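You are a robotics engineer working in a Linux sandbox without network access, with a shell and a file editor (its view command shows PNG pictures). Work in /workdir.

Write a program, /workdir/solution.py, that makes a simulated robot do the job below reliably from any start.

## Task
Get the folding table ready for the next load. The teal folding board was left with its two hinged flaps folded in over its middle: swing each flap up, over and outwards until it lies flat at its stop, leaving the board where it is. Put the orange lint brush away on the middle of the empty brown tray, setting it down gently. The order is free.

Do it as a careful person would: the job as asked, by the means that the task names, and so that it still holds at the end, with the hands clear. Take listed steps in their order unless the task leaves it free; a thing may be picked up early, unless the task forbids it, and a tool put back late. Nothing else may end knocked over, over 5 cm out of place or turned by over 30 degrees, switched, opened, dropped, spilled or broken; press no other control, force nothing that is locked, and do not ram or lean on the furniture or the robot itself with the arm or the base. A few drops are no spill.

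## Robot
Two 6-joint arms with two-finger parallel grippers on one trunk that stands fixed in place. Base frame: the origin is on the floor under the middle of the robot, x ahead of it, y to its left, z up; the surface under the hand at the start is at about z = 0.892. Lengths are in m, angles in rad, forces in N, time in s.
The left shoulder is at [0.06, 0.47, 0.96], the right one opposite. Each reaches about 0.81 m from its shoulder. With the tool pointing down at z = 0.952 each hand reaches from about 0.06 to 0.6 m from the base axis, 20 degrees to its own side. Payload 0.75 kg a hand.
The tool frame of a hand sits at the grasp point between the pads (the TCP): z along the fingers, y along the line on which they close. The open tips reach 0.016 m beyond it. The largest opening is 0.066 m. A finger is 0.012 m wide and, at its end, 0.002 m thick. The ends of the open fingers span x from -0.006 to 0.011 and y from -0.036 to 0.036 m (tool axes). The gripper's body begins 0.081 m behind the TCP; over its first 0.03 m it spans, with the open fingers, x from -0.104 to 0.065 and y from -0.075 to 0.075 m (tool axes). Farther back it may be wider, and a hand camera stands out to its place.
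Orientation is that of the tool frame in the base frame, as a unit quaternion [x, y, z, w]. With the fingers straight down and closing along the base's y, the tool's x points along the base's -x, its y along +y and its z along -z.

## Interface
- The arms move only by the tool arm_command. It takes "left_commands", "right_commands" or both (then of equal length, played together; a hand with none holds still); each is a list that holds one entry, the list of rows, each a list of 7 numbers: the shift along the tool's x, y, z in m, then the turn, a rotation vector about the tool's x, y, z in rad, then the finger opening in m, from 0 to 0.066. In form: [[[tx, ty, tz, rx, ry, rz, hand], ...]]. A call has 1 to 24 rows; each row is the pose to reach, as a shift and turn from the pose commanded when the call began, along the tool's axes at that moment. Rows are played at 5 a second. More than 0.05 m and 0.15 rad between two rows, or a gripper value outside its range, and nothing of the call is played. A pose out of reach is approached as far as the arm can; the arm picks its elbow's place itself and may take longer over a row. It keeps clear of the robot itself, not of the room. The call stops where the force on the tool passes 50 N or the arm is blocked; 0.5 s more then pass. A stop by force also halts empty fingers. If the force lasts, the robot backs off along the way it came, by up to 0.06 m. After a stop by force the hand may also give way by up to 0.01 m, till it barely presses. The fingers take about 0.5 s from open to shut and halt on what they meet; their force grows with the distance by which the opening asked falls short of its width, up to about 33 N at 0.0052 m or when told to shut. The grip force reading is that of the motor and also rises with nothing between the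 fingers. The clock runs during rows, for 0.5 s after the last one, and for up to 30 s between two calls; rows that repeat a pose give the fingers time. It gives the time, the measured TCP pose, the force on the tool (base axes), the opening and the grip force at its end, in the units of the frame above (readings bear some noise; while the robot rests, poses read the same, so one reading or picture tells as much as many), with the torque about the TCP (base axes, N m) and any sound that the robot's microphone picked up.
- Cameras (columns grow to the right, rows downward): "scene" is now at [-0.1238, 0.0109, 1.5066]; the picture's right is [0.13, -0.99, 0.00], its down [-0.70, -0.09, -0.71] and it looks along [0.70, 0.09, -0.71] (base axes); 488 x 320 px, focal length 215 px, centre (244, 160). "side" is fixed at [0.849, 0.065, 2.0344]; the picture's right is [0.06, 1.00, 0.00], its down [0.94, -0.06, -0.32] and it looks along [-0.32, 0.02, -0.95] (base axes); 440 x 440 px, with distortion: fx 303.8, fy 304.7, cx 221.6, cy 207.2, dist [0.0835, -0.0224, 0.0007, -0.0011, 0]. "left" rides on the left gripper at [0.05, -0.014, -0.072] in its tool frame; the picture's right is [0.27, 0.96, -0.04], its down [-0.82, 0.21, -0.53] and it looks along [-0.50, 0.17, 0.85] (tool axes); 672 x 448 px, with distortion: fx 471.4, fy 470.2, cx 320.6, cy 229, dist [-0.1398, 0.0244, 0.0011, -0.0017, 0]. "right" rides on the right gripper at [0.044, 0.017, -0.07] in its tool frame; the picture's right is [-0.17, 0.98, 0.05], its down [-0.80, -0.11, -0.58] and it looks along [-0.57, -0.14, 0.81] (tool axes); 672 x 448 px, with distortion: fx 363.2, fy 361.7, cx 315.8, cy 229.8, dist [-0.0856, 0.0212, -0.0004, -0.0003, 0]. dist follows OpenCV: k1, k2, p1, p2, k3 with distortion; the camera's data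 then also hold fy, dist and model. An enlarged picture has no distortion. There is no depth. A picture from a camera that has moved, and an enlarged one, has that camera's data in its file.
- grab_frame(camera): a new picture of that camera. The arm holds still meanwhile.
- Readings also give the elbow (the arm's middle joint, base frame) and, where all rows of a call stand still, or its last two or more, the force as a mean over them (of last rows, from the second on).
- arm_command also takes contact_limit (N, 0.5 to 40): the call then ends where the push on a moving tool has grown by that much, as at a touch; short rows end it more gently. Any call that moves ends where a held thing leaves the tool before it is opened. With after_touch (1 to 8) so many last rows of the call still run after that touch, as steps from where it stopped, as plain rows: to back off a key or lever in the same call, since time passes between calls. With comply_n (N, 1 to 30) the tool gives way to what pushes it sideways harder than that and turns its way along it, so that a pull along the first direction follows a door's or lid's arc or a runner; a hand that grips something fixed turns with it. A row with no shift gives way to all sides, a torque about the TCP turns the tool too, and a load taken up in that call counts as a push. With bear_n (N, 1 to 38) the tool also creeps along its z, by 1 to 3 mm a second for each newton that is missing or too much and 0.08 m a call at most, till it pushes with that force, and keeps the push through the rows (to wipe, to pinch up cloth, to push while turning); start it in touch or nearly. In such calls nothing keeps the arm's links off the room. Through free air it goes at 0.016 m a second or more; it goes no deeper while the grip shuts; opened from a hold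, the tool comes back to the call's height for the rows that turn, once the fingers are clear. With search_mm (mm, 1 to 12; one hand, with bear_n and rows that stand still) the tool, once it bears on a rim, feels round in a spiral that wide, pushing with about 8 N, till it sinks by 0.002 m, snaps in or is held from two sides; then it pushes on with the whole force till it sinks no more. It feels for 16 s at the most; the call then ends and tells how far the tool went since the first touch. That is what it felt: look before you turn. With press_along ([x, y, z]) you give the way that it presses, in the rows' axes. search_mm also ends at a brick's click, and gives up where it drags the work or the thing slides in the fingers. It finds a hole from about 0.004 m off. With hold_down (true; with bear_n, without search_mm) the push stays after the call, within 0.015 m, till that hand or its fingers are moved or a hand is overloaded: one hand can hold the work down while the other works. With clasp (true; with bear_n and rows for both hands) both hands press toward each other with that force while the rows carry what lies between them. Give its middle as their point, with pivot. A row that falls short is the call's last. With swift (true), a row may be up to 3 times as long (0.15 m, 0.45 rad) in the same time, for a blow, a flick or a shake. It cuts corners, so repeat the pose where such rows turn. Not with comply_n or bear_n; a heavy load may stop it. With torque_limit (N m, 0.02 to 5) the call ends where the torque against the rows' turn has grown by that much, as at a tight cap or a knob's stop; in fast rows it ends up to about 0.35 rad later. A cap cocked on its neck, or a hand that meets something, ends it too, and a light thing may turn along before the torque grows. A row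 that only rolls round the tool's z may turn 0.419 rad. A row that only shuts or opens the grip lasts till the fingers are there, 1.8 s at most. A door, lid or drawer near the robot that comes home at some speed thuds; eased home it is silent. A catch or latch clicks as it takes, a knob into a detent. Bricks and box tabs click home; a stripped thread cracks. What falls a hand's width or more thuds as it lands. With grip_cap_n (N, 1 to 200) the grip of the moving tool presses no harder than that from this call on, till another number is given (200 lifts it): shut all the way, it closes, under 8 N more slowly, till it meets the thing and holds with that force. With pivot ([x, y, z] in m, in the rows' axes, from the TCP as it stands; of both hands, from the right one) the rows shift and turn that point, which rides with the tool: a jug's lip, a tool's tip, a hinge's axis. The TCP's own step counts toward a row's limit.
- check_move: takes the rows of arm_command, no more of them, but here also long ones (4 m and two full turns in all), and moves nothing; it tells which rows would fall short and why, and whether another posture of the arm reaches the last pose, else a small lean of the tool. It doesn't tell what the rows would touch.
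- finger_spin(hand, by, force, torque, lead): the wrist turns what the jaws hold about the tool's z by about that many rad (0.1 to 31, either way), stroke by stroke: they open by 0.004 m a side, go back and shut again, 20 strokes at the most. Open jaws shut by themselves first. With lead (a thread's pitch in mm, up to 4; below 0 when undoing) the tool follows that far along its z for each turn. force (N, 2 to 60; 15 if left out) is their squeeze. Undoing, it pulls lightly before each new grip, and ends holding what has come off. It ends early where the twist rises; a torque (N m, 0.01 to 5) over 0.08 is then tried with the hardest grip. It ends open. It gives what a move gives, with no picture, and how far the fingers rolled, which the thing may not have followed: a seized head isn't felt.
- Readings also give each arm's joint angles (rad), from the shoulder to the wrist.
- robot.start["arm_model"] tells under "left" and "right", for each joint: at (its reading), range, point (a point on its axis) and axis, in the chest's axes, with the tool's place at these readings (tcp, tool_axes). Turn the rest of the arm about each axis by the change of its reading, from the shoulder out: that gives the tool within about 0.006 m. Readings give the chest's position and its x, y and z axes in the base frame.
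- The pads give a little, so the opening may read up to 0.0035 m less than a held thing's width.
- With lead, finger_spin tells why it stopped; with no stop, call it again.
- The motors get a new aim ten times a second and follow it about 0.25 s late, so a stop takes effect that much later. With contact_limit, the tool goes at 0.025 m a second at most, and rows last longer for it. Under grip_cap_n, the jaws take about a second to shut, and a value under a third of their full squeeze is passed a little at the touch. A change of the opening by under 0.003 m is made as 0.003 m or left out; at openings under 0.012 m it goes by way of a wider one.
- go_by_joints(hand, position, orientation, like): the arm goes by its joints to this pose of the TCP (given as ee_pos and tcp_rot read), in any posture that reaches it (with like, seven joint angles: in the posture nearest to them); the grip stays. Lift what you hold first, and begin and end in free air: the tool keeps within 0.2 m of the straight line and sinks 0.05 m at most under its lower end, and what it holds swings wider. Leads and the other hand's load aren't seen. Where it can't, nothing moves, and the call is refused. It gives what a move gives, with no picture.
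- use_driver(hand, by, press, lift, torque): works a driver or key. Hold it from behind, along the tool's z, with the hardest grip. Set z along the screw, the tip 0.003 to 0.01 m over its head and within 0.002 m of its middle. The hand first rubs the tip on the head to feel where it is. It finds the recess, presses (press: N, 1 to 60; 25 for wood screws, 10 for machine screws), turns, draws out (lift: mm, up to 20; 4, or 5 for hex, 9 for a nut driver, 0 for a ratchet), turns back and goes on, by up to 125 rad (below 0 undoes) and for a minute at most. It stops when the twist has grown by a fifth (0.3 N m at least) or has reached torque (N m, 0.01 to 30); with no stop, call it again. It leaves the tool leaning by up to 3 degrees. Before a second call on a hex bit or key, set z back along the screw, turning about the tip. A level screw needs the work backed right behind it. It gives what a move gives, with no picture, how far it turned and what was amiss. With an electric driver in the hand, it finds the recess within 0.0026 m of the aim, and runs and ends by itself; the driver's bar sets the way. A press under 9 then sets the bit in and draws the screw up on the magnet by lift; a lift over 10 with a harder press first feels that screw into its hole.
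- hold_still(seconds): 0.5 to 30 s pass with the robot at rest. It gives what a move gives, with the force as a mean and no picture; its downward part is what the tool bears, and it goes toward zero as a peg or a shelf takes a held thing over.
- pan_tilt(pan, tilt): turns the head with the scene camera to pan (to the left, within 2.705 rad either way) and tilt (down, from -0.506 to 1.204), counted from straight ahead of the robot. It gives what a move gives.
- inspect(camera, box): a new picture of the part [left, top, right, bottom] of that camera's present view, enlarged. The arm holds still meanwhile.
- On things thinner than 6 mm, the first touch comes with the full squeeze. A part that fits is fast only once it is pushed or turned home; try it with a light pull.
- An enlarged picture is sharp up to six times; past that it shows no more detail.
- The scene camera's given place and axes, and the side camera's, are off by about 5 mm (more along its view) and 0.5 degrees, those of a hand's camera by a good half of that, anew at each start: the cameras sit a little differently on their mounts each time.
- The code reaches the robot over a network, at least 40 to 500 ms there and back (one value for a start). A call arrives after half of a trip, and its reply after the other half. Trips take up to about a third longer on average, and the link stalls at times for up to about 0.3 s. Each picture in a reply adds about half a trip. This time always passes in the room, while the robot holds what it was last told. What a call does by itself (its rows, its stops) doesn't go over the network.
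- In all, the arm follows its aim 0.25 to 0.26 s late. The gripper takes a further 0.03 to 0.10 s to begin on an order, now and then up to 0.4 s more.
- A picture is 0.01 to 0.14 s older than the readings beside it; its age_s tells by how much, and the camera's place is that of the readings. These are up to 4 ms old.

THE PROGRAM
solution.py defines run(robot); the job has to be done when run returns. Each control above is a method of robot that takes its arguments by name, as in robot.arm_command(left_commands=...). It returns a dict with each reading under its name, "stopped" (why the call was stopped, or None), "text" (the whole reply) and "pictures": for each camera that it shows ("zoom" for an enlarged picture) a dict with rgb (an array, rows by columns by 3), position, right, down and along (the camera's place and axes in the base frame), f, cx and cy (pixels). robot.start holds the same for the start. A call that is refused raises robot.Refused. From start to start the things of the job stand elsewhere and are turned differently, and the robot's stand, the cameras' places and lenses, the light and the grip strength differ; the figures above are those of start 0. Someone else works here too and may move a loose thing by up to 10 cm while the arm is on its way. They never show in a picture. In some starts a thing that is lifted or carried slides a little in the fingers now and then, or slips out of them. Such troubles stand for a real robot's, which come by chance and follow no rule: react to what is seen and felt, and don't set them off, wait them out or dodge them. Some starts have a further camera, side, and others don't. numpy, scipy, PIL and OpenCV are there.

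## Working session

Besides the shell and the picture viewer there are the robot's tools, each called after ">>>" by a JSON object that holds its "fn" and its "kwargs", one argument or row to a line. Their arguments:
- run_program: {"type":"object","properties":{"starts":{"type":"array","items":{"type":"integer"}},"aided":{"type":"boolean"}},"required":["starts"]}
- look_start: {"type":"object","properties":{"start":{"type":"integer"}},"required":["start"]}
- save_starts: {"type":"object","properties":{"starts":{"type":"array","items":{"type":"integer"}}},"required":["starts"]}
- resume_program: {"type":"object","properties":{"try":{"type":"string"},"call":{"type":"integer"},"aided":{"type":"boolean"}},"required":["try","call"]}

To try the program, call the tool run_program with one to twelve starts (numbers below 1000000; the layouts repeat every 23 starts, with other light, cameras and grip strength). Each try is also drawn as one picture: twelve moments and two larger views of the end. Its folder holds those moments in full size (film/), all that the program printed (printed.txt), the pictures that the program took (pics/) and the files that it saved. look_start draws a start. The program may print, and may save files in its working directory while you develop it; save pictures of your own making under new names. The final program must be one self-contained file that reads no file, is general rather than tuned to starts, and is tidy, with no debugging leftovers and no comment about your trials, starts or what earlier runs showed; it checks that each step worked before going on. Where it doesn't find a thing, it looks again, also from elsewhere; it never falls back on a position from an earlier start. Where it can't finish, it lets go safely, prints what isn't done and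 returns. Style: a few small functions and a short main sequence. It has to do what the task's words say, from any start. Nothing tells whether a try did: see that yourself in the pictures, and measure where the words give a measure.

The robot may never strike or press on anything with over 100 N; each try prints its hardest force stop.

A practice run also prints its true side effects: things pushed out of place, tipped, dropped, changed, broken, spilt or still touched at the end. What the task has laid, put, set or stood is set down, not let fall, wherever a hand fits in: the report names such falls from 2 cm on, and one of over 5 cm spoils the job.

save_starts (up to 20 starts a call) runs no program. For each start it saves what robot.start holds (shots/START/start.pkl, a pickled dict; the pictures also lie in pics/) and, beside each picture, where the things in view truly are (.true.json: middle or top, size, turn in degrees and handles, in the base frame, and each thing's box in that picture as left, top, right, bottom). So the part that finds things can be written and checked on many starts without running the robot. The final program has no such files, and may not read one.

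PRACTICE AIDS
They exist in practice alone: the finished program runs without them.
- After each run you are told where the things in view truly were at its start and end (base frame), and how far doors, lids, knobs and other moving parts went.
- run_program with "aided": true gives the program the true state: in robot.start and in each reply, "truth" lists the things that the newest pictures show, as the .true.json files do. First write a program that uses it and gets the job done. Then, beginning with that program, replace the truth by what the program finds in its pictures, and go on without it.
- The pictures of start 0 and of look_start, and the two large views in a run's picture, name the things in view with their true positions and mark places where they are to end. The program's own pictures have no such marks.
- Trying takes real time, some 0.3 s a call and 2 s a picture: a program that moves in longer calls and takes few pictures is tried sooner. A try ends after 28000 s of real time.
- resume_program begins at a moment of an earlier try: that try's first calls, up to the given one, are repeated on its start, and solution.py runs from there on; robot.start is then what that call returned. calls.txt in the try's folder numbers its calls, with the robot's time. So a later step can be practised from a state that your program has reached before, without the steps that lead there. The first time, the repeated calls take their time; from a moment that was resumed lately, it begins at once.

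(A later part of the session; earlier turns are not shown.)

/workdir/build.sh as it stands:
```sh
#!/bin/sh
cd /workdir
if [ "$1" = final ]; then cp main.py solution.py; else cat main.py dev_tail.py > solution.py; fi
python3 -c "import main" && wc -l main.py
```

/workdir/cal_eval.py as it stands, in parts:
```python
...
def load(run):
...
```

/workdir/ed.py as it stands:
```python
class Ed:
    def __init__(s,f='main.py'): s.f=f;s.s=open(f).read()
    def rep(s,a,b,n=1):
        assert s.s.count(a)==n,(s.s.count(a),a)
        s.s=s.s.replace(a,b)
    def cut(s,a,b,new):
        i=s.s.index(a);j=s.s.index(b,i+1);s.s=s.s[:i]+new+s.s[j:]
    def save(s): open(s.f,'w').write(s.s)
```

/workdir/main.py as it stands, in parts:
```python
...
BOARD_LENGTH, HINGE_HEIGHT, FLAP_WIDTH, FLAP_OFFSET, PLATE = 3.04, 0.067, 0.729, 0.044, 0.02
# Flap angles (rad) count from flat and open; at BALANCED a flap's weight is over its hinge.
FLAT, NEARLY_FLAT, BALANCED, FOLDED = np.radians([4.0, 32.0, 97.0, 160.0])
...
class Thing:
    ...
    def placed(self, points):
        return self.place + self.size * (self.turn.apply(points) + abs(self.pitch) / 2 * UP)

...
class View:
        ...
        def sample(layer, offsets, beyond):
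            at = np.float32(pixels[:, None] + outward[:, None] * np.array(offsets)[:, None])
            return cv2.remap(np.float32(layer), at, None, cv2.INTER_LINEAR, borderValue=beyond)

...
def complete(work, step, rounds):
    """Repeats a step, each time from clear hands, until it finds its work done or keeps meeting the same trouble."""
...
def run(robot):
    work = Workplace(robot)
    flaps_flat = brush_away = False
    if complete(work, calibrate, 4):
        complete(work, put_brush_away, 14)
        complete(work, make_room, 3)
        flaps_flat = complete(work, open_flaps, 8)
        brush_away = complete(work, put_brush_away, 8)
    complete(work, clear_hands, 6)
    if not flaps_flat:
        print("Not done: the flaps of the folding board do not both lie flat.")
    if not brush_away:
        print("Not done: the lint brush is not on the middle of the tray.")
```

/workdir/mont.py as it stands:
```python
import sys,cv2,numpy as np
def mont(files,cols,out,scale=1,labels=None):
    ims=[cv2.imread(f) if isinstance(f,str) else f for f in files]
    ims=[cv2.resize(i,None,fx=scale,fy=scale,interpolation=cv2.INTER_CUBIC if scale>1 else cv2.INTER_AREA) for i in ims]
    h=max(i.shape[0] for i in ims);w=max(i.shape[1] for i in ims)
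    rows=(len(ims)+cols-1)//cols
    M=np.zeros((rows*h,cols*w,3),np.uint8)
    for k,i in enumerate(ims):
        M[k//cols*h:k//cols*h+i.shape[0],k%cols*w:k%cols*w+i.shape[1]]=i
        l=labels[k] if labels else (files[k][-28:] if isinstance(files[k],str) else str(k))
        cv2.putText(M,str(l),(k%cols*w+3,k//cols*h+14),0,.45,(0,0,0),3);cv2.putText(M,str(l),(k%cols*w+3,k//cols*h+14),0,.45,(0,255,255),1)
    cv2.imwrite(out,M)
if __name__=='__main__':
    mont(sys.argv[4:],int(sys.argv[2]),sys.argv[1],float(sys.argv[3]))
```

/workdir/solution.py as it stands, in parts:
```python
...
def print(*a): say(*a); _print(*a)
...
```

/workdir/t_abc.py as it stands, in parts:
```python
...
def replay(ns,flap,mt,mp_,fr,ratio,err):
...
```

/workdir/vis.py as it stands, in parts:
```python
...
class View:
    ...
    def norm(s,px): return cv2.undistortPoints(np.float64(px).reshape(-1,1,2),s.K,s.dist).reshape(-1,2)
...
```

View /workdir/runs/034_start897/film.png

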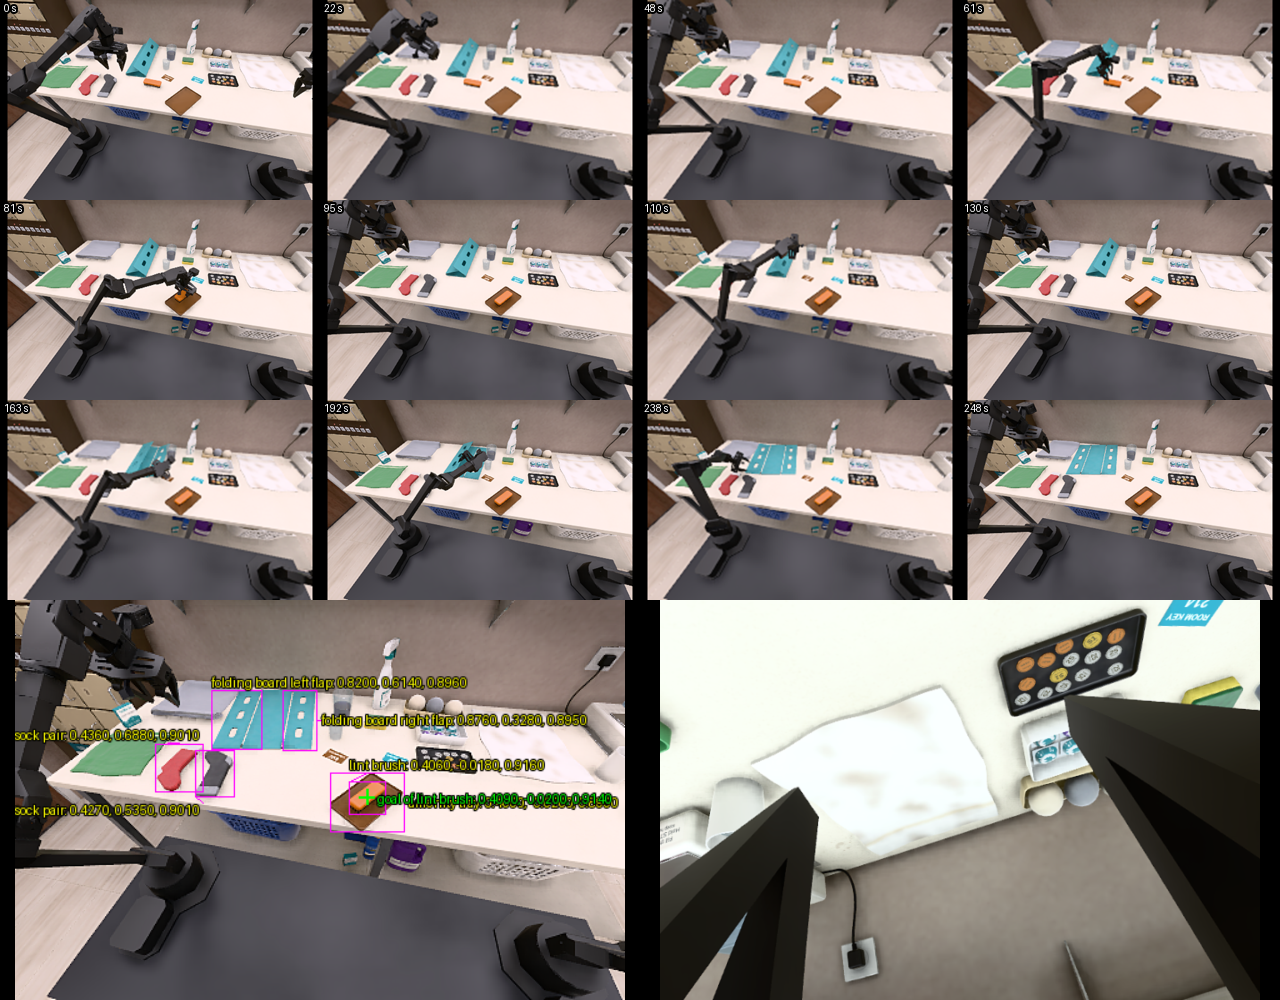

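```bash
cd /workdir && cat > replay.py <<'E'
# replay.py RUN CALL STEP: a solution.py that replays the call after CALL in pieces of STEP rows, with pictures
import pickle,sys
L=pickle.load(open('runs/%s/log.pkl'%sys.argv[1],'rb'));C=[e for e in L if e[0] in('arm_command','grab_frame','inspect','go_by_joints','pan_tilt','hold_still')]
kw=C[int(sys.argv[2])][1];(key,(rows,)),=kw.items()
box=[e[1]['box'] for e in C[:int(sys.argv[2])] if e[0]=='inspect'][-1];box=[box[0]-35,box[1]-10,box[2]+5,box[3]+15]
open('solution.py','w').write(f'''
import numpy as np,pickle
from scipy.spatial.transform import Rotation as R
def run(robot):
    rows=np.array({rows});p,t=np.zeros(3),R.identity();I=[];side={key.split("_")[0]!r}
    for i in range(0,len(rows)+{sys.argv[3]},{sys.argv[3]}):
        a=robot.grab_frame(camera=side);b=robot.inspect(camera='scene',box={box});I.append([list(x['pictures'].values())[0]['rgb'] for x in (a,b)])
        print(i,[(x['now'],x['pivot']) for x in b['truth'] if 'left flap' in x['name']])
        part=rows[i:i+{sys.argv[3]}]
        if not len(part): break
        robot.arm_command(**{{{key!r}:[np.c_[t.inv().apply(part[:,:3]-p),(t.inv()*R.from_rotvec(part[:,3:6])).as_rotvec(),part[:,6]].tolist()]}})
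        p,t=part[-1,:3],R.from_rotvec(part[-1,3:6])
    pickle.dump(I,open('ims.pkl','wb'))
''')
E
python3 replay.py 034_start897 105 2
```

```text
(no output)
```

>>> {"fn": "resume_program", "kwargs": {
  "try": "034_start897",
  "call": 105,
  "aided": true
}}

```text
start 897: the program ran to its end; ended at 223 s after 23 calls; force stops 0; side effects: folder left is still touched; picture: runs/035_start897/film.png
truly, at the start (base frame, m): folding board right flap middle [0.839, 0.339, 0.948], turned to 140.8 degrees (shut 0.0, open 160.0); folding board left flap middle [0.837, 0.405, 0.931], turned to 160.0 degrees (shut 0.0, open 160.0); lint brush middle [0.512, 0.216, 0.911], turned -95.0 degrees; amenity tray middle [0.409, -0.02, 0.899], turned 145.0 degrees; sock pair middle [0.435, 0.536, 0.901]; laundry token middle [0.64, -0.359, 0.897], turned 103.0 degrees
truly, at the end (base frame, m): folding board right flap middle [0.838, 0.237, 0.895], turned to -0.0 degrees (shut 0.0, open 160.0); folding board left flap middle [0.837, 0.528, 0.905], turned to 8.9 degrees (shut 0.0, open 160.0); lint brush middle [0.406, -0.018, 0.916], turned -35.0 degrees; amenity tray middle [0.409, -0.02, 0.899], turned 145.0 degrees; sock pair middle [0.435, 0.536, 0.901]; sock pair middle [0.436, 0.688, 0.901]; folding board middle [0.838, 0.383, 0.895], turned 90.0 degrees; face cloth middle [0.469, 0.952, 0.895], its own corners [[0.631, 0.831, 0.895], [0.594, 1.098, 0.895], [0.322, 1.066, 0.897], [0.359, 0.798, 0.895]], 100% lying open; t-shirt middle [0.899, 0.874, 0.901], its own corners [[0.977, 0.714, 0.893], [0.82, 0.708, 0.895], [0.99, 0.807, 0.894], [0.81, 0.802, 0.896]], 29% lying open
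truly, parts that move: folding board right flap turns from 0 (shut) to 160 (open) degrees: 140.8 at the start, -0 to 140.8 on the way, -0 at the end; folding board left flap turns from 0 (shut) to 160 (open) degrees: 160 at the start, 8.9 to 160 on the way, 8.9 at the end
0 [(45.4, [0.84, 0.472, 0.903])]
2 [(42.1, [0.84, 0.472, 0.903])]
4 [(36.5, [0.839, 0.47, 0.903])]
6 [(30.7, [0.839, 0.47, 0.903])]
8 [(24.5, [0.838, 0.469, 0.903])]
10 [(22.4, [0.838, 0.468, 0.903])]
12 [(12.9, [0.837, 0.466, 0.903])]
14 [(9.0, [0.837, 0.465, 0.903])]
```

```bash
cd /workdir && python3 - <<'E'
import pickle,cv2
from mont import mont
I=pickle.load(open('runs/035_start897/ims.pkl','rb'))
mont([cv2.resize(I[i][k][:,:,::-1],(672,448)) for k in(0,1) for i in (0,4,5,6)],4,'v/p.png',0.55,[0,8,10,12]*2)
E
python3 replay.py 034_start897 105 13
```

```text
(no output)
```

>>> {"fn": "resume_program", "kwargs": {
  "try": "034_start897",
  "call": 105,
  "aided": true
}}

```text
start 897: the program ran to its end; ended at 216 s after 5 calls; force stops 0; side effects: folder left is still touched; picture: runs/036_start897/film.png
truly, at the start (base frame, m): folding board right flap middle [0.839, 0.339, 0.948], turned to 140.8 degrees (shut 0.0, open 160.0); folding board left flap middle [0.837, 0.405, 0.931], turned to 160.0 degrees (shut 0.0, open 160.0); lint brush middle [0.512, 0.216, 0.911], turned -95.0 degrees; amenity tray middle [0.409, -0.02, 0.899], turned 145.0 degrees; sock pair middle [0.435, 0.536, 0.901]; laundry token middle [0.64, -0.359, 0.897], turned 103.0 degrees
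truly, at the end (base frame, m): folding board right flap middle [0.838, 0.237, 0.895], turned to -0.0 degrees (shut 0.0, open 160.0); folding board left flap middle [0.837, 0.529, 0.905], turned to 8.8 degrees (shut 0.0, open 160.0); lint brush middle [0.406, -0.018, 0.916], turned -35.0 degrees; amenity tray middle [0.409, -0.02, 0.899], turned 145.0 degrees; sock pair middle [0.435, 0.536, 0.901]; sock pair middle [0.436, 0.688, 0.901]; folding board middle [0.838, 0.383, 0.895], turned 90.0 degrees; face cloth middle [0.469, 0.952, 0.895], its own corners [[0.631, 0.831, 0.895], [0.594, 1.098, 0.895], [0.322, 1.066, 0.897], [0.359, 0.798, 0.895]], 100% lying open; t-shirt middle [0.899, 0.874, 0.901], its own corners [[0.977, 0.714, 0.893], [0.82, 0.708, 0.895], [0.99, 0.807, 0.894], [0.81, 0.802, 0.896]], 29% lying open
truly, parts that move: folding board right flap turns from 0 (shut) to 160 (open) degrees: 140.8 at the start, -0 to 140.8 on the way, -0 at the end; folding board left flap turns from 0 (shut) to 160 (open) degrees: 160 at the start, 8.8 to 160 on the way, 8.8 at the end
0 [(45.4, [0.84, 0.472, 0.903])]
13 [(8.8, [0.837, 0.465, 0.903])]
```

View /workdir/v/p.png

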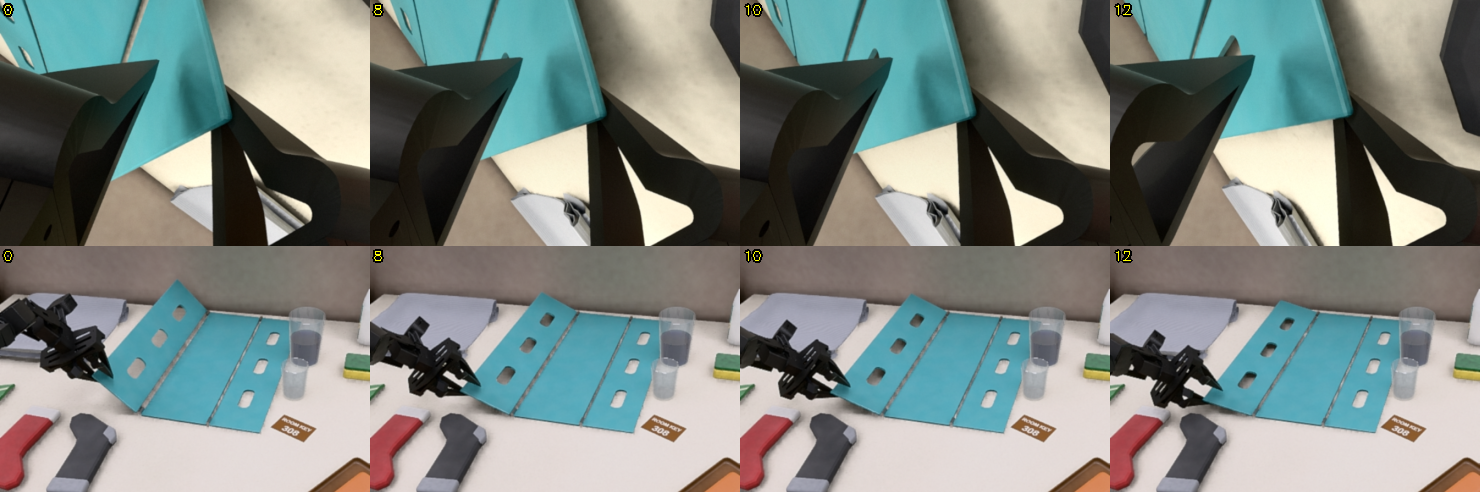

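```bash
cd /workdir && ./build.sh && cat > jumps.py <<'E'
import pickle,glob,numpy as np
from multiprocessing import Pool
def f(d):
    try: L=pickle.load(open(d,'rb'))
    except Exception: return None
    last={};o=[];n=0;hands=None;sw=0
    try:
      for k,kw,r in L:
        if not(isinstance(r,dict) and 'truth' in r): continue
        n+=k!='start'
        if 'left_ee_pos' in r: hands=[(np.array(r[s+'_ee_pos']),r[s+'_gripper_width']) for s in('left','right')]
        for t in r['truth']:
            nm=t['name']
            if nm in('lint brush','amenity tray','dosing cup'): c=np.array(t['centre'])
            elif 'flap' in nm: c=np.array(t['pivot']);sw+=t['now']<1
            else: continue
            h=min(hands,key=lambda h:np.linalg.norm(h[0]-c))
            if nm in last:
                c0,y0,h0=last[nm];m=np.linalg.norm((c-c0)[:2])
                if m>(0.012 if 'flap' in nm else 0.045) and (nm!='lint brush' or np.linalg.norm(h0[0]-c0)>0.09):
                    o.append('%s[%d] %s %.0fmm %.0fdeg hand %.0f>%.0f'%(d[5:-8],n,nm.split()[-2],m*1e3,(t.get('yaw',0)-y0+180)%360-180,np.linalg.norm(h0[0]-c0)*1e3,np.linalg.norm(h[0]-c0)*1e3))
            last[nm]=(c,t.get('yaw',0),h)
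    except Exception: return None
    return sw>0,o
if __name__=='__main__':
    R=[r for r in Pool(4).map(f,sorted(glob.glob('runs/01[4-9]*/log.pkl')+glob.glob('runs/0[23]*/log.pkl'))) if r]
    print(sum(r[0] for r in R));print(*[l for r in R for l in r[1]],sep='\n')
E
python3 jumps.py | sed 's/_start/:/'
```

```text
939 main.py
86
015:9[32] lint 50mm 0deg hand 149>69
017:11[32] lint 61mm -1deg hand 140>65
018:2[32] lint 79mm -1deg hand 145>67
019:35[85] left 13mm 0deg hand 328>333
020:24[33] lint 57mm 1deg hand 142>62
020:37[43] amenity 57mm 0deg hand 174>52
020:38[32] lint 48mm 0deg hand 144>68
020:40[32] lint 53mm -1deg hand 130>64
022:50[33] lint 69mm 0deg hand 144>57
022:50[128] left 15mm 0deg hand 243>264
023:46[32] lint 53mm 0deg hand 148>69
026:57[32] lint 71mm 0deg hand 142>64
027:88[61] lint 60mm -3deg hand 142>68
034:897[106] right 93mm 0deg hand 345>351
034:897[106] left 85mm 0deg hand 259>255
034:903[31] lint 55mm -1deg hand 148>68
034:948[31] lint 59mm 1deg hand 148>69
034:966[32] lint 57mm 0deg hand 146>68
```

```bash
cd /workdir && cat > solution.py <<'E'
def run(robot):
    print([(x['now'], x['pivot']) for x in robot.grab_frame(camera='scene')['truth'] if 'flap' in x['name']])
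E
```

```text
(no output)
```

>>> {"fn": "resume_program", "kwargs": {
  "try": "034_start897",
  "call": 109,
  "aided": true
}}

```text
start 897: the program ran to its end; ended at 223 s after 1 calls; force stops 0; side effects: folder was pushed out of place; picture: runs/037_start897/film.png
truly, at the start (base frame, m): folding board right flap middle [0.839, 0.339, 0.948], turned to 140.8 degrees (shut 0.0, open 160.0); folding board left flap middle [0.837, 0.405, 0.931], turned to 160.0 degrees (shut 0.0, open 160.0); lint brush middle [0.512, 0.216, 0.911], turned -95.0 degrees; amenity tray middle [0.409, -0.02, 0.899], turned 145.0 degrees; sock pair middle [0.435, 0.536, 0.901]; laundry token middle [0.64, -0.359, 0.897], turned 103.0 degrees
truly, at the end (base frame, m): folding board right flap middle [0.877, 0.331, 0.895], turned to -0.0 degrees (shut 0.0, open 160.0); folding board left flap middle [0.818, 0.617, 0.904], turned to 7.7 degrees (shut 0.0, open 160.0); lint brush middle [0.406, -0.018, 0.916], turned -35.0 degrees; amenity tray middle [0.409, -0.02, 0.899], turned 145.0 degrees; sock pair middle [0.427, 0.535, 0.901]; sock pair middle [0.436, 0.688, 0.901]; folding board middle [0.847, 0.474, 0.895], turned 102.0 degrees; face cloth middle [0.469, 0.952, 0.895], its own corners [[0.631, 0.831, 0.895], [0.594, 1.098, 0.895], [0.322, 1.066, 0.897], [0.359, 0.798, 0.895]], 100% lying open
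truly, parts that move: folding board right flap turns from 0 (shut) to 160 (open) degrees: 140.8 at the start, -0 to 140.8 on the way, -0 at the end; folding board left flap turns from 0 (shut) to 160 (open) degrees: 160 at the start, 7.7 to 160 on the way, 7.7 at the end
[(-0.0, [0.864, 0.392, 0.903]), (7.7, [0.831, 0.555, 0.903])]
```

```bash
cd /workdir && python3 - <<'E'
import pickle
L=pickle.load(open('runs/034_start897/log.pkl','rb'));C=[e for e in L if e[0] in('arm_command','grab_frame','inspect','go_by_joints','pan_tilt','hold_still')]
open('solution.py','w').write(f'''
def run(robot):
    for kw in {[c[1] for c in C[105:107]]}:
        r = robot.arm_command(**kw); print(r['t'], [(x['now'], x['pivot']) for x in r['truth'] if 'left flap' in x['name']])
''')
import numpy as np
np.set_printoptions(precision=3,suppress=True);print(np.array(C[105][1]['left_commands'][0]));print(C[105][2]['text'][-300:])
E
```

```text
[[-0.001  0.002 -0.001 -0.008  0.003  0.002  0.029]
 [ 0.     0.005  0.002  0.025  0.001 -0.021  0.03 ]
 [ 0.001  0.009  0.004  0.056 -0.003 -0.045  0.031]
 [ 0.001  0.012  0.006  0.088 -0.008 -0.069  0.031]
 [ 0.002  0.016  0.008  0.119 -0.015 -0.094  0.032]
 [ 0.003  0.019  0.011  0.144 -0.026 -0.123  0.033]
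 [ 0.004  0.023  0.014  0.167 -0.037 -0.154  0.034]
 [ 0.004  0.027  0.016  0.189 -0.049 -0.186  0.035]
 [ 0.005  0.031  0.019  0.211 -0.062 -0.218  0.036]
 [-0.001  0.019  0.004  0.215 -0.088 -0.201  0.036]
 [ 0.     0.022  0.01   0.208 -0.103 -0.258  0.04 ]
 [ 0.001  0.025  0.015  0.2   -0.119 -0.316  0.043]
 [ 0.003  0.029  0.021  0.192 -0.134 -0.373  0.047]]
oint angles: [-0.002, -0.487, 0.0, 1.431, 0.005, 1.747, 0.0]
right_elbow: [-0.0279, -0.4701, 1.2529]
left joints allow a turn about the tool's z of: [2.793, -3.142]
chest position: [-0.0001, -0.0001, 0.96]
chest axes: [[1.0, 0.0, 0.0], [0.0, 1.0, 0.0], [0.0, 0.0, 1.0]]
head pan, tilt: [0.213, 0.859]
```

>>> {"fn": "resume_program", "kwargs": {
  "try": "034_start897",
  "call": 105,
  "aided": true
}}

```text
start 897: the program ran to its end; ended at 217 s after 2 calls; force stops 0; side effects: folder was pushed out of place; folder left is still touched; picture: runs/038_start897/film.png
truly, at the start (base frame, m): folding board right flap middle [0.839, 0.339, 0.948], turned to 140.8 degrees (shut 0.0, open 160.0); folding board left flap middle [0.837, 0.405, 0.931], turned to 160.0 degrees (shut 0.0, open 160.0); lint brush middle [0.512, 0.216, 0.911], turned -95.0 degrees; amenity tray middle [0.409, -0.02, 0.899], turned 145.0 degrees; sock pair middle [0.435, 0.536, 0.901]; laundry token middle [0.64, -0.359, 0.897], turned 103.0 degrees
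truly, at the end (base frame, m): folding board right flap middle [0.877, 0.32, 0.895], turned to -0.0 degrees (shut 0.0, open 160.0); folding board left flap middle [0.815, 0.603, 0.917], turned to 20.0 degrees (shut 0.0, open 160.0); lint brush middle [0.406, -0.018, 0.916], turned -35.0 degrees; amenity tray middle [0.409, -0.02, 0.899], turned 145.0 degrees; sock pair middle [0.435, 0.536, 0.901]; sock pair middle [0.436, 0.688, 0.901]; folding board middle [0.846, 0.462, 0.895], turned 102.0 degrees; face cloth middle [0.469, 0.952, 0.895], its own corners [[0.631, 0.831, 0.895], [0.594, 1.098, 0.895], [0.322, 1.066, 0.897], [0.359, 0.798, 0.895]], 100% lying open; t-shirt middle [0.898, 0.874, 0.9], its own corners [[0.977, 0.714, 0.893], [0.82, 0.708, 0.895], [0.99, 0.807, 0.894], [0.81, 0.802, 0.896]], 29% lying open
truly, parts that move: folding board right flap turns from 0 (shut) to 160 (open) degrees: 140.8 at the start, -0 to 140.8 on the way, -0 at the end; folding board left flap turns from 0 (shut) to 160 (open) degrees: 160 at the start, 19.9 to 160 on the way, 20 at the end
214.8 [(23.7, [0.832, 0.554, 0.903])]
216.6 [(19.9, [0.828, 0.543, 0.903])]
```

```bash
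cd /workdir && cat > bis.py <<'E'
import pickle,sys
L=pickle.load(open('runs/034_start897/log.pkl','rb'));C=[e for e in L if e[0] in('arm_command','grab_frame','inspect','go_by_joints','pan_tilt','hold_still')]
open('solution.py','w').write(f'''
def run(robot):
    r = robot.arm_command(left_commands=[{C[105][1]['left_commands'][0][:int(sys.argv[1])]}]); print(r['t'], [(x['now'], x['pivot']) for x in r['truth'] if 'flap' in x['name']])
    robot.grab_frame(camera='left')
''')
E
python3 bis.py 9
```

```text
(no output)
```

>>> {"fn": "resume_program", "kwargs": {
  "try": "034_start897",
  "call": 105,
  "aided": true
}}

```text
start 897: the program ran to its end; ended at 214 s after 2 calls; force stops 0; side effects: folder was pushed out of place; folder left is still touched; picture: runs/039_start897/film.png
truly, at the start (base frame, m): folding board right flap middle [0.839, 0.339, 0.948], turned to 140.8 degrees (shut 0.0, open 160.0); folding board left flap middle [0.837, 0.405, 0.931], turned to 160.0 degrees (shut 0.0, open 160.0); lint brush middle [0.512, 0.216, 0.911], turned -95.0 degrees; amenity tray middle [0.409, -0.02, 0.899], turned 145.0 degrees; sock pair middle [0.435, 0.536, 0.901]; laundry token middle [0.64, -0.359, 0.897], turned 103.0 degrees
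truly, at the end (base frame, m): folding board right flap middle [0.877, 0.336, 0.895], turned to -0.0 degrees (shut 0.0, open 160.0); folding board left flap middle [0.825, 0.614, 0.935], turned to 37.7 degrees (shut 0.0, open 160.0); lint brush middle [0.406, -0.018, 0.916], turned -35.0 degrees; amenity tray middle [0.409, -0.02, 0.899], turned 145.0 degrees; sock pair middle [0.435, 0.536, 0.901]; sock pair middle [0.436, 0.688, 0.901]; folding board middle [0.85, 0.479, 0.895], turned 101.0 degrees; face cloth middle [0.469, 0.952, 0.895], its own corners [[0.631, 0.831, 0.895], [0.594, 1.098, 0.895], [0.322, 1.066, 0.897], [0.359, 0.798, 0.895]], 100% lying open; t-shirt middle [0.899, 0.874, 0.901], its own corners [[0.977, 0.714, 0.893], [0.82, 0.708, 0.895], [0.99, 0.807, 0.894], [0.81, 0.802, 0.896]], 29% lying open
truly, parts that move: folding board right flap turns from 0 (shut) to 160 (open) degrees: 140.8 at the start, -0 to 140.8 on the way, -0 at the end; folding board left flap turns from 0 (shut) to 160 (open) degrees: 160 at the start, 37.7 to 160 on the way, 37.7 at the end
214.0 [(-0.0, [0.865, 0.397, 0.903]), (37.8, [0.835, 0.56, 0.903])]
```

```bash
cd /workdir && python3 bis.py 9 && sed -i 's/^def run(robot):/def run(robot):\n    robot.hold_still(seconds=0.5)/' solution.py
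```

```text
(no output)
```

>>> {"fn": "resume_program", "kwargs": {
  "try": "034_start897",
  "call": 105,
  "aided": true
}}

```text
start 897: the program ran to its end; ended at 215 s after 3 calls; force stops 0; side effects: folder left is still touched; picture: runs/040_start897/film.png
truly, at the start (base frame, m): folding board right flap middle [0.839, 0.339, 0.948], turned to 140.8 degrees (shut 0.0, open 160.0); folding board left flap middle [0.837, 0.405, 0.931], turned to 160.0 degrees (shut 0.0, open 160.0); lint brush middle [0.512, 0.216, 0.911], turned -95.0 degrees; amenity tray middle [0.409, -0.02, 0.899], turned 145.0 degrees; sock pair middle [0.435, 0.536, 0.901]; laundry token middle [0.64, -0.359, 0.897], turned 103.0 degrees
truly, at the end (base frame, m): folding board right flap middle [0.837, 0.24, 0.895], turned to -0.0 degrees (shut 0.0, open 160.0); folding board left flap middle [0.838, 0.53, 0.92], turned to 22.3 degrees (shut 0.0, open 160.0); lint brush middle [0.406, -0.018, 0.916], turned -35.0 degrees; amenity tray middle [0.409, -0.02, 0.899], turned 145.0 degrees; sock pair middle [0.435, 0.536, 0.901]; sock pair middle [0.436, 0.688, 0.901]; folding board middle [0.838, 0.386, 0.895], turned 90.0 degrees; face cloth middle [0.469, 0.952, 0.895], its own corners [[0.631, 0.831, 0.895], [0.594, 1.098, 0.895], [0.322, 1.066, 0.897], [0.359, 0.798, 0.895]], 100% lying open; t-shirt middle [0.899, 0.874, 0.901], its own corners [[0.977, 0.714, 0.893], [0.82, 0.708, 0.895], [0.99, 0.807, 0.894], [0.81, 0.802, 0.896]], 29% lying open
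truly, parts that move: folding board right flap turns from 0 (shut) to 160 (open) degrees: 140.8 at the start, -0 to 140.8 on the way, -0 at the end; folding board left flap turns from 0 (shut) to 160 (open) degrees: 160 at the start, 22.3 to 160 on the way, 22.3 at the end
215.1 [(-0.0, [0.837, 0.303, 0.903]), (22.3, [0.838, 0.469, 0.903])]
```

```bash
cd /workdir && python3 - <<'E'
from ed import Ed
e=Ed('main.py')
e.rep('''# Flap angles (rad) count from flat''','''BOARD_MIDDLE = np.array([BOARD_LENGTH / 2, 0.0, 0.0])
# Flap angles (rad) count from flat''')
e.rep('''    if complete(work, calibrate, 4):
''','''    if complete(work, calibrate, 4):
        home = work.known["board"].placed(BOARD_MIDDLE)
''')
e.rep('''        brush_away = complete(work, put_brush_away, 8)
''','''        brush_away = complete(work, put_brush_away, 8)
        if np.linalg.norm(work.known["board"].placed(BOARD_MIDDLE) - home) > 0.05:
            print("Not done: the folding board has not stayed in its place.")
''')
e.save()
E
./build.sh final; cp main.py main_041.py; awk 'length>120' solution.py | wc -l; python3 -m pyflakes solution.py 2>&1 | head; grep -n "open(\|pickle\|truth" solution.py; python3 -c "
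import random; random.seed(5); print(random.sample(range(1000,999999),19))"
```

```text
943 main.py
0
python3.13: No module named pyflakes
[654159, 268853, 778820, 376951, 834820, 724985, 989230, 883388, 776839, 684704, 968127, 556787, 31414, 882168, 489240, 814651, 990181, 262150, 681499]
```

>>> {"fn": "run_program", "kwargs": {
  "starts": [20,21,22,654159,268853,778820,376951,834820,724985,989230,883388,776839]
}}

```text
start 20: the program ran to its end; ended at 242 s after 118 calls; force stops 0; side effects: none; picture: runs/041_start20/film.png
truly, at the start (base frame, m): folding board right flap middle [0.811, -0.017, 0.851], turned to 140.8 degrees (shut 0.0, open 160.0); folding board left flap middle [0.817, 0.043, 0.836], turned to 160.0 degrees (shut 0.0, open 160.0); lint brush middle [0.378, -0.058, 0.815], turned 147.0 degrees; amenity tray middle [0.415, -0.361, 0.805], turned 118.0 degrees; sock pair middle [0.474, 0.206, 0.807]; sock pair middle [0.492, 0.341, 0.807]; room key card middle [0.566, -0.249, 0.799], turned -150.0 degrees
truly, at the end (base frame, m): folding board right flap middle [0.803, -0.116, 0.802], turned to -0.0 degrees (shut 0.0, open 160.0); folding board left flap middle [0.834, 0.151, 0.802], turned to -0.0 degrees (shut 0.0, open 160.0); lint brush middle [0.42, -0.361, 0.818], turned 119.0 degrees; amenity tray middle [0.415, -0.361, 0.805], turned 118.0 degrees
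truly, parts that move: folding board right flap turns from 0 (shut) to 160 (open) degrees: 140.8 at the start, -0 to 140.8 on the way, -0 at the end; folding board left flap turns from 0 (shut) to 160 (open) degrees: 160 at the start, -0 to 160 on the way, -0 at the end

start 21: the program ran to its end; ended at 279 s after 118 calls; force stops 0; side effects: none; picture: runs/041_start21/film.png
truly, at the start (base frame, m): folding board right flap middle [0.824, -0.016, 0.984], turned to 140.8 degrees (shut 0.0, open 160.0); folding board left flap middle [0.828, 0.054, 0.966], turned to 160.0 degrees (shut 0.0, open 160.0); lint brush middle [0.479, -0.045, 0.942], turned -55.0 degrees; amenity tray middle [0.411, -0.366, 0.931], turned -92.0 degrees; sock pair middle [0.423, 0.219, 0.933]; room key card middle [0.552, -0.231, 0.924], turned -60.0 degrees; sock pair middle [0.436, 0.375, 0.933]; room key card middle [0.564, -0.382, 0.924], turned -126.0 degrees; dosing cup middle [0.697, -0.228, 0.964], turned 111.0 degrees
truly, at the end (base frame, m): folding board right flap middle [0.822, -0.13, 0.927], turned to -0.0 degrees (shut 0.0, open 160.0); folding board left flap middle [0.837, 0.179, 0.927], turned to -0.0 degrees (shut 0.0, open 160.0); lint brush middle [0.414, -0.364, 0.946], turned -93.0 degrees; amenity tray middle [0.411, -0.366, 0.931], turned -92.0 degrees; sock pair middle [0.436, 0.375, 0.933]; face cloth middle [0.49, 0.644, 0.926], its own corners [[0.648, 0.508, 0.926], [0.63, 0.785, 0.926], [0.347, 0.772, 0.928], [0.365, 0.494, 0.926]], 100% lying open; sock pair middle [0.41, 0.216, 0.933]; room key card middle [0.564, -0.382, 0.924], turned -126.0 degrees; laundry token middle [0.587, -0.585, 0.929], turned 179.0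 degrees; dollar coin middle [0.58, -0.621, 0.929], turned 122.0 degrees
truly, parts that move: folding board right flap turns from 0 (shut) to 160 (open) degrees: 140.8 at the start, -0 to 140.8 on the way, -0 at the end; folding board left flap turns from 0 (shut) to 160 (open) degrees: 160 at the start, -0 to 160 on the way, -0 at the end

start 22: the program ran to its end; ended at 216 s after 107 calls; force stops 0; side effects: none; picture: runs/041_start22/film.png
truly, at the start (base frame, m): folding board right flap middle [0.772, 0.052, 0.882], turned to 140.8 degrees (shut 0.0, open 160.0); folding board left flap middle [0.777, 0.111, 0.867], turned to 160.0 degrees (shut 0.0, open 160.0); lint brush middle [0.423, 0.046, 0.85], turned 23.0 degrees; amenity tray middle [0.325, -0.229, 0.839], turned 73.0 degrees; sock pair middle [0.421, 0.273, 0.841]; room key card middle [0.492, -0.141, 0.832], turned -79.0 degrees; sock pair middle [0.437, 0.412, 0.841]; dosing cup middle [0.624, -0.124, 0.867], turned 102.0 degrees; room key card middle [0.493, -0.338, 0.832], turned -89.0 degrees
truly, at the end (base frame, m): folding board right flap middle [0.773, -0.04, 0.835], turned to -0.0 degrees (shut 0.0, open 160.0); folding board left flap middle [0.791, 0.218, 0.835], turned to -0.0 degrees (shut 0.0, open 160.0); lint brush middle [0.328, -0.229, 0.854], turned 72.0 degrees; amenity tray middle [0.327, -0.227, 0.839], turned 73.0 degrees; sock pair middle [0.437, 0.412, 0.841]
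truly, parts that move: folding board right flap turns from 0 (shut) to 160 (open) degrees: 140.8 at the start, -0 to 140.8 on the way, -0 at the end; folding board left flap turns from 0 (shut) to 160 (open) degrees: 160 at the start, -0 to 160 on the way, -0 at the end

start 654159: the program ran to its end; ended at 241 s after 117 calls; force stops 0; side effects: none; picture: runs/041_start654159/film.png
truly, at the start (base frame, m): folding board right flap middle [0.744, 0.114, 0.839], turned to 140.8 degrees (shut 0.0, open 160.0); folding board left flap middle [0.739, 0.171, 0.824], turned to 160.0 degrees (shut 0.0, open 160.0); lint brush middle [0.344, 0.007, 0.807], turned 167.0 degrees; amenity tray middle [0.419, -0.269, 0.796], turned 169.0 degrees; sock pair middle [0.372, 0.267, 0.798]; sock pair middle [0.364, 0.403, 0.798]; room key card middle [0.52, -0.13, 0.79], turned -95.0 degrees; face cloth middle [0.38, 0.64, 0.792], its own corners [[0.531, 0.542, 0.792], [0.483, 0.778, 0.792], [0.242, 0.734, 0.794], [0.29, 0.497, 0.792]], 100% lying open; folding board middle [0.741, 0.148, 0.792], turned 95.0 degrees
truly, at the end (base frame, m): folding board right flap middle [0.762, 0.026, 0.793], turned to -0.0 degrees (shut 0.0, open 160.0); folding board left flap middle [0.743, 0.279, 0.793], turned to -0.0 degrees (shut 0.0, open 160.0); lint brush middle [0.42, -0.269, 0.81], turned 169.0 degrees; amenity tray middle [0.419, -0.269, 0.796], turned 169.0 degrees
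truly, parts that move: folding board right flap turns from 0 (shut) to 160 (open) degrees: 140.8 at the start, -0 to 140.8 on the way, -0 at the end; folding board left flap turns from 0 (shut) to 160 (open) degrees: 160 at the start, -0 to 160 on the way, -0 at the end
Trouble: the brush is no longer where it was.

start 268853: the program ran to its end; ended at 199 s after 111 calls; force stops 0; side effects: none; picture: runs/041_start268853/film.png
truly, at the start (base frame, m): folding board right flap middle [0.835, -0.374, 0.97], turned to 140.8 degrees (shut 0.0, open 160.0); folding board left flap middle [0.838, -0.303, 0.952], turned to 160.0 degrees (shut 0.0, open 160.0); lint brush middle [0.49, -0.473, 0.928], turned -168.0 degrees; amenity tray middle [0.355, -0.79, 0.916], turned 134.0 degrees; face cloth middle [0.501, 0.279, 0.911], its own corners [[0.658, 0.145, 0.911], [0.638, 0.42, 0.911], [0.358, 0.405, 0.913], [0.378, 0.13, 0.911]], 100% lying open; room key card middle [0.618, -0.66, 0.909], turned -77.0 degrees; sock pair middle [0.437, -0.143, 0.918]
truly, at the end (base frame, m): folding board right flap middle [0.831, -0.49, 0.912], turned to -0.0 degrees (shut 0.0, open 160.0); folding board left flap middle [0.844, -0.173, 0.912], turned to -0.0 degrees (shut 0.0, open 160.0); lint brush middle [0.36, -0.795, 0.933], turned 133.0 degrees; amenity tray middle [0.355, -0.79, 0.916], turned 134.0 degrees; face cloth middle [0.501, 0.279, 0.911], its own corners [[0.658, 0.145, 0.911], [0.638, 0.42, 0.911], [0.358, 0.405, 0.913], [0.378, 0.13, 0.911]], 100% lying open
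truly, parts that move: folding board right flap turns from 0 (shut) to 160 (open) degrees: 140.8 at the start, -0 to 140.8 on the way, -0 at the end; folding board left flap turns from 0 (shut) to 160 (open) degrees: 160 at the start, -0 to 160 on the way, -0 at the end
Trouble: the brush is no longer where it was.

start 778820: the program ran to its end; ended at 313 s after 147 calls; force stops 0; side effects: none; picture: runs/041_start778820/film.png
truly, at the start (base frame, m): folding board right flap middle [0.814, -0.004, 0.881], turned to 140.8 degrees (shut 0.0, open 160.0); folding board left flap middle [0.821, 0.056, 0.866], turned to 160.0 degrees (shut 0.0, open 160.0); lint brush middle [0.516, 0.093, 0.847], turned -3.0 degrees; amenity tray middle [0.386, -0.266, 0.836], turned 62.0 degrees; sock pair middle [0.468, 0.228, 0.838]; room key card middle [0.546, -0.235, 0.83], turned -105.0 degrees; sock pair middle [0.488, 0.368, 0.838]; room key card middle [0.602, -0.313, 0.83], turned -40.0 degrees
truly, at the end (base frame, m): folding board right flap middle [0.809, -0.109, 0.832], turned to -0.0 degrees (shut 0.0, open 160.0); folding board left flap middle [0.832, 0.158, 0.832], turned to -0.0 degrees (shut 0.0, open 160.0); lint brush middle [0.387, -0.267, 0.852], turned 62.0 degrees; amenity tray middle [0.386, -0.266, 0.836], turned 62.0 degrees
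truly, parts that move: folding board right flap turns from 0 (shut) to 160 (open) degrees: 140.8 at the start, -0 to 140.8 on the way, -0 at the end; folding board left flap turns from 0 (shut) to 160 (open) degrees: 160 at the start, -0 to 160 on the way, -0 at the end

start 376951: the program ran to its end; ended at 256 s after 118 calls; force stops 0; side effects: none; picture: runs/041_start376951/film.png
truly, at the start (base frame, m): folding board right flap middle [0.792, -0.038, 0.867], turned to 140.8 degrees (shut 0.0, open 160.0); folding board left flap middle [0.798, 0.024, 0.851], turned to 160.0 degrees (shut 0.0, open 160.0); lint brush middle [0.5, -0.053, 0.831], turned -88.0 degrees; amenity tray middle [0.366, -0.297, 0.82], turned 42.0 degrees; sock pair middle [0.452, 0.186, 0.821]; room key card middle [0.594, -0.206, 0.813], turned -80.0 degrees; sock pair middle [0.47, 0.322, 0.821]; room key card middle [0.616, -0.361, 0.813], turned -67.0 degrees; laundry token middle [0.554, -0.511, 0.817], turned 176.0 degrees; dosing cup middle [0.721, -0.3, 0.844], turned 52.0 degrees; quarter coin middle [0.581, -0.513, 0.817], turned 97.0 degrees; dollar coin middle [0.546, -0.541, 0.817], turned 119.0 degrees; quarter coin middle [0.614, -0.51, 0.817], turned 17.0 degrees; quarter coin middle [0.575, -0.541, 0.817], turned 12.0 degrees
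truly, at the end (base frame, m): folding board right flap middle [0.787, -0.137, 0.816], turned to -0.0 degrees (shut 0.0, open 160.0); folding board left flap middle [0.819, 0.138, 0.816], turned to -0.0 degrees (shut 0.0, open 160.0); lint brush middle [0.365, -0.304, 0.834], turned 43.0 degrees; amenity tray middle [0.366, -0.297, 0.82], turned 42.0 degrees
truly, parts that move: folding board right flap turns from 0 (shut) to 160 (open) degrees: 140.8 at the start, -0 to 140.8 on the way, -0 at the end; folding board left flap turns from 0 (shut) to 160 (open) degrees: 160 at the start, -0 to 160 on the way, -0 at the end

start 834820: the program ran to its end; ended at 241 s after 113 calls; force stops 0; side effects: none; picture: runs/041_start834820/film.png
truly, at the start (base frame, m): folding board right flap middle [0.765, 0.163, 0.871], turned to 140.8 degrees (shut 0.0, open 160.0); folding board left flap middle [0.76, 0.222, 0.856], turned to 160.0 degrees (shut 0.0, open 160.0); lint brush middle [0.408, 0.037, 0.837], turned -159.0 degrees; amenity tray middle [0.369, -0.138, 0.827], turned -80.0 degrees; sock pair middle [0.385, 0.323, 0.829]; sock pair middle [0.378, 0.463, 0.829]; room key card middle [0.615, -0.123, 0.821], turned -57.0 degrees; room key card middle [0.553, -0.253, 0.821], turned -20.0 degrees
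truly, at the end (base frame, m): folding board right flap middle [0.783, 0.055, 0.824], turned to -0.0 degrees (shut 0.0, open 160.0); folding board left flap middle [0.762, 0.209, 0.856], turned to 160.0 degrees (shut 0.0, open 160.0); lint brush middle [0.372, -0.135, 0.84], turned 101.0 degrees; amenity tray middle [0.369, -0.138, 0.827], turned -80.0 degrees; sock pair middle [0.378, 0.463, 0.829]
truly, parts that move: folding board right flap turns from 0 (shut) to 160 (open) degrees: 140.8 at the start, -0 to 140.9 on the way, -0 at the end; folding board left flap turns from 0 (shut) to 160 (open) degrees: 160 at the start, 160 to 160 on the way, 160 at the end
Trouble: the right arm fell short (stopped in row 1 (right hand): the held thing left the tool; the commanded pose is now the measured one).
Trouble: the cup is in a flap's way.
Trouble: the cup is in a flap's way.
Trouble: the cup is in a flap's way.
Not done: the flaps of the folding board do not both lie flat.

start 724985: the program ran to its end; ended at 246 s after 123 calls; force stops 0; side effects: none; picture: runs/041_start724985/film.png
truly, at the start (base frame, m): folding board right flap middle [0.805, 0.154, 0.865], turned to 140.8 degrees (shut 0.0, open 160.0); folding board left flap middle [0.797, 0.217, 0.849], turned to 160.0 degrees (shut 0.0, open 160.0); lint brush middle [0.461, 0.042, 0.829], turned -86.0 degrees; amenity tray middle [0.501, -0.253, 0.818], turned -16.0 degrees; sock pair middle [0.418, 0.3, 0.819]; room key card middle [0.592, -0.114, 0.811], turned -131.0 degrees; sock pair middle [0.405, 0.439, 0.819]; room key card middle [0.673, -0.197, 0.811], turned -63.0 degrees; dosing cup middle [0.713, -0.069, 0.843], turned 73.0 degrees
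truly, at the end (base frame, m): folding board right flap middle [0.818, 0.055, 0.814], turned to -0.0 degrees (shut 0.0, open 160.0); folding board left flap middle [0.789, 0.333, 0.814], turned to -0.0 degrees (shut 0.0, open 160.0); lint brush middle [0.503, -0.253, 0.833], turned 165.0 degrees; amenity tray middle [0.501, -0.253, 0.818], turned -16.0 degrees; sock pair middle [0.405, 0.439, 0.819]
truly, parts that move: folding board right flap turns from 0 (shut) to 160 (open) degrees: 140.8 at the start, -0 to 140.8 on the way, -0 at the end; folding board left flap turns from 0 (shut) to 160 (open) degrees: 160 at the start, -0 to 160 on the way, -0 at the end

start 989230: the program ran to its end; ended at 244 s after 117 calls; force stops 0; side effects: none; picture: runs/041_start989230/film.png
truly, at the start (base frame, m): folding board right flap middle [0.839, 0.339, 0.948], turned to 140.8 degrees (shut 0.0, open 160.0); folding board left flap middle [0.837, 0.404, 0.931], turned to 160.0 degrees (shut 0.0, open 160.0); lint brush middle [0.512, 0.216, 0.911], turned -95.0 degrees; amenity tray middle [0.409, -0.02, 0.899], turned 145.0 degrees; sock pair middle [0.435, 0.536, 0.901]; sock pair middle [0.436, 0.688, 0.901]; laundry token middle [0.64, -0.359, 0.897], turned 103.0 degrees
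truly, at the end (base frame, m): folding board right flap middle [0.845, 0.227, 0.895], turned to -0.0 degrees (shut 0.0, open 160.0); folding board left flap middle [0.832, 0.518, 0.895], turned to -0.0 degrees (shut 0.0, open 160.0); lint brush middle [0.405, -0.022, 0.916], turned -35.0 degrees; amenity tray middle [0.409, -0.02, 0.899], turned 145.0 degrees; sock pair middle [0.429, 0.535, 0.901]; sock pair middle [0.436, 0.688, 0.901]
truly, parts that move: folding board right flap turns from 0 (shut) to 160 (open) degrees: 140.8 at the start, -0 to 140.8 on the way, -0 at the end; folding board left flap turns from 0 (shut) to 160 (open) degrees: 160 at the start, -0 to 160 on the way, -0 at the end

start 883388: the program ran to its end; ended at 275 s after 120 calls; force stops 0; side effects: none; picture: runs/041_start883388/film.png
truly, at the start (base frame, m): folding board right flap middle [0.792, -0.038, 0.867], turned to 140.8 degrees (shut 0.0, open 160.0); folding board left flap middle [0.798, 0.024, 0.851], turned to 160.0 degrees (shut 0.0, open 160.0); lint brush middle [0.5, -0.053, 0.831], turned -88.0 degrees; amenity tray middle [0.366, -0.297, 0.82], turned 42.0 degrees; room key card middle [0.594, -0.206, 0.813], turned -80.0 degrees; sock pair middle [0.452, 0.186, 0.821]; room key card middle [0.616, -0.361, 0.813], turned -67.0 degrees; sock pair middle [0.47, 0.322, 0.821]; dosing cup middle [0.721, -0.3, 0.844], turned 52.0 degrees; laundry token middle [0.554, -0.511, 0.817], turned 176.0 degrees; quarter coin middle [0.581, -0.513, 0.817], turned 97.0 degrees; dollar coin middle [0.546, -0.541, 0.817], turned 119.0 degrees
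truly, at the end (base frame, m): folding board right flap middle [0.786, -0.137, 0.816], turned to -0.0 degrees (shut 0.0, open 160.0); folding board left flap middle [0.817, 0.138, 0.816], turned to -0.0 degrees (shut 0.0, open 160.0); lint brush middle [0.371, -0.299, 0.834], turned 42.0 degrees; amenity tray middle [0.367, -0.295, 0.82], turned 42.0 degrees
truly, parts that move: folding board right flap turns from 0 (shut) to 160 (open) degrees: 140.8 at the start, -0 to 140.8 on the way, -0 at the end; folding board left flap turns from 0 (shut) to 160 (open) degrees: 160 at the start, -0 to 160 on the way, -0 at the end

start 776839: the program ran to its end; ended at 259 s after 118 calls; force stops 0; side effects: none; picture: runs/041_start776839/film.png
truly, at the start (base frame, m): folding board right flap middle [0.799, 0.021, 0.861], turned to 140.8 degrees (shut 0.0, open 160.0); folding board left flap middle [0.799, 0.084, 0.844], turned to 160.0 degrees (shut 0.0, open 160.0); lint brush middle [0.395, 0.011, 0.824], turned -158.0 degrees; amenity tray middle [0.401, -0.274, 0.813], turned -162.0 degrees; sock pair middle [0.439, 0.214, 0.815]; sock pair middle [0.444, 0.352, 0.815]; room key card middle [0.585, -0.167, 0.807], turned -125.0 degrees
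truly, at the end (base frame, m): folding board right flap middle [0.805, -0.086, 0.81], turned to -0.0 degrees (shut 0.0, open 160.0); folding board left flap middle [0.8, 0.194, 0.81], turned to -0.0 degrees (shut 0.0, open 160.0); lint brush middle [0.403, -0.278, 0.828], turned -163.0 degrees; amenity tray middle [0.401, -0.274, 0.813], turned -162.0 degrees
truly, parts that move: folding board right flap turns from 0 (shut) to 160 (open) degrees: 140.8 at the start, -0 to 140.8 on the way, -0 at the end; folding board left flap turns from 0 (shut) to 160 (open) degrees: 160 at the start, -0 to 160 on the way, -0 at the end
```

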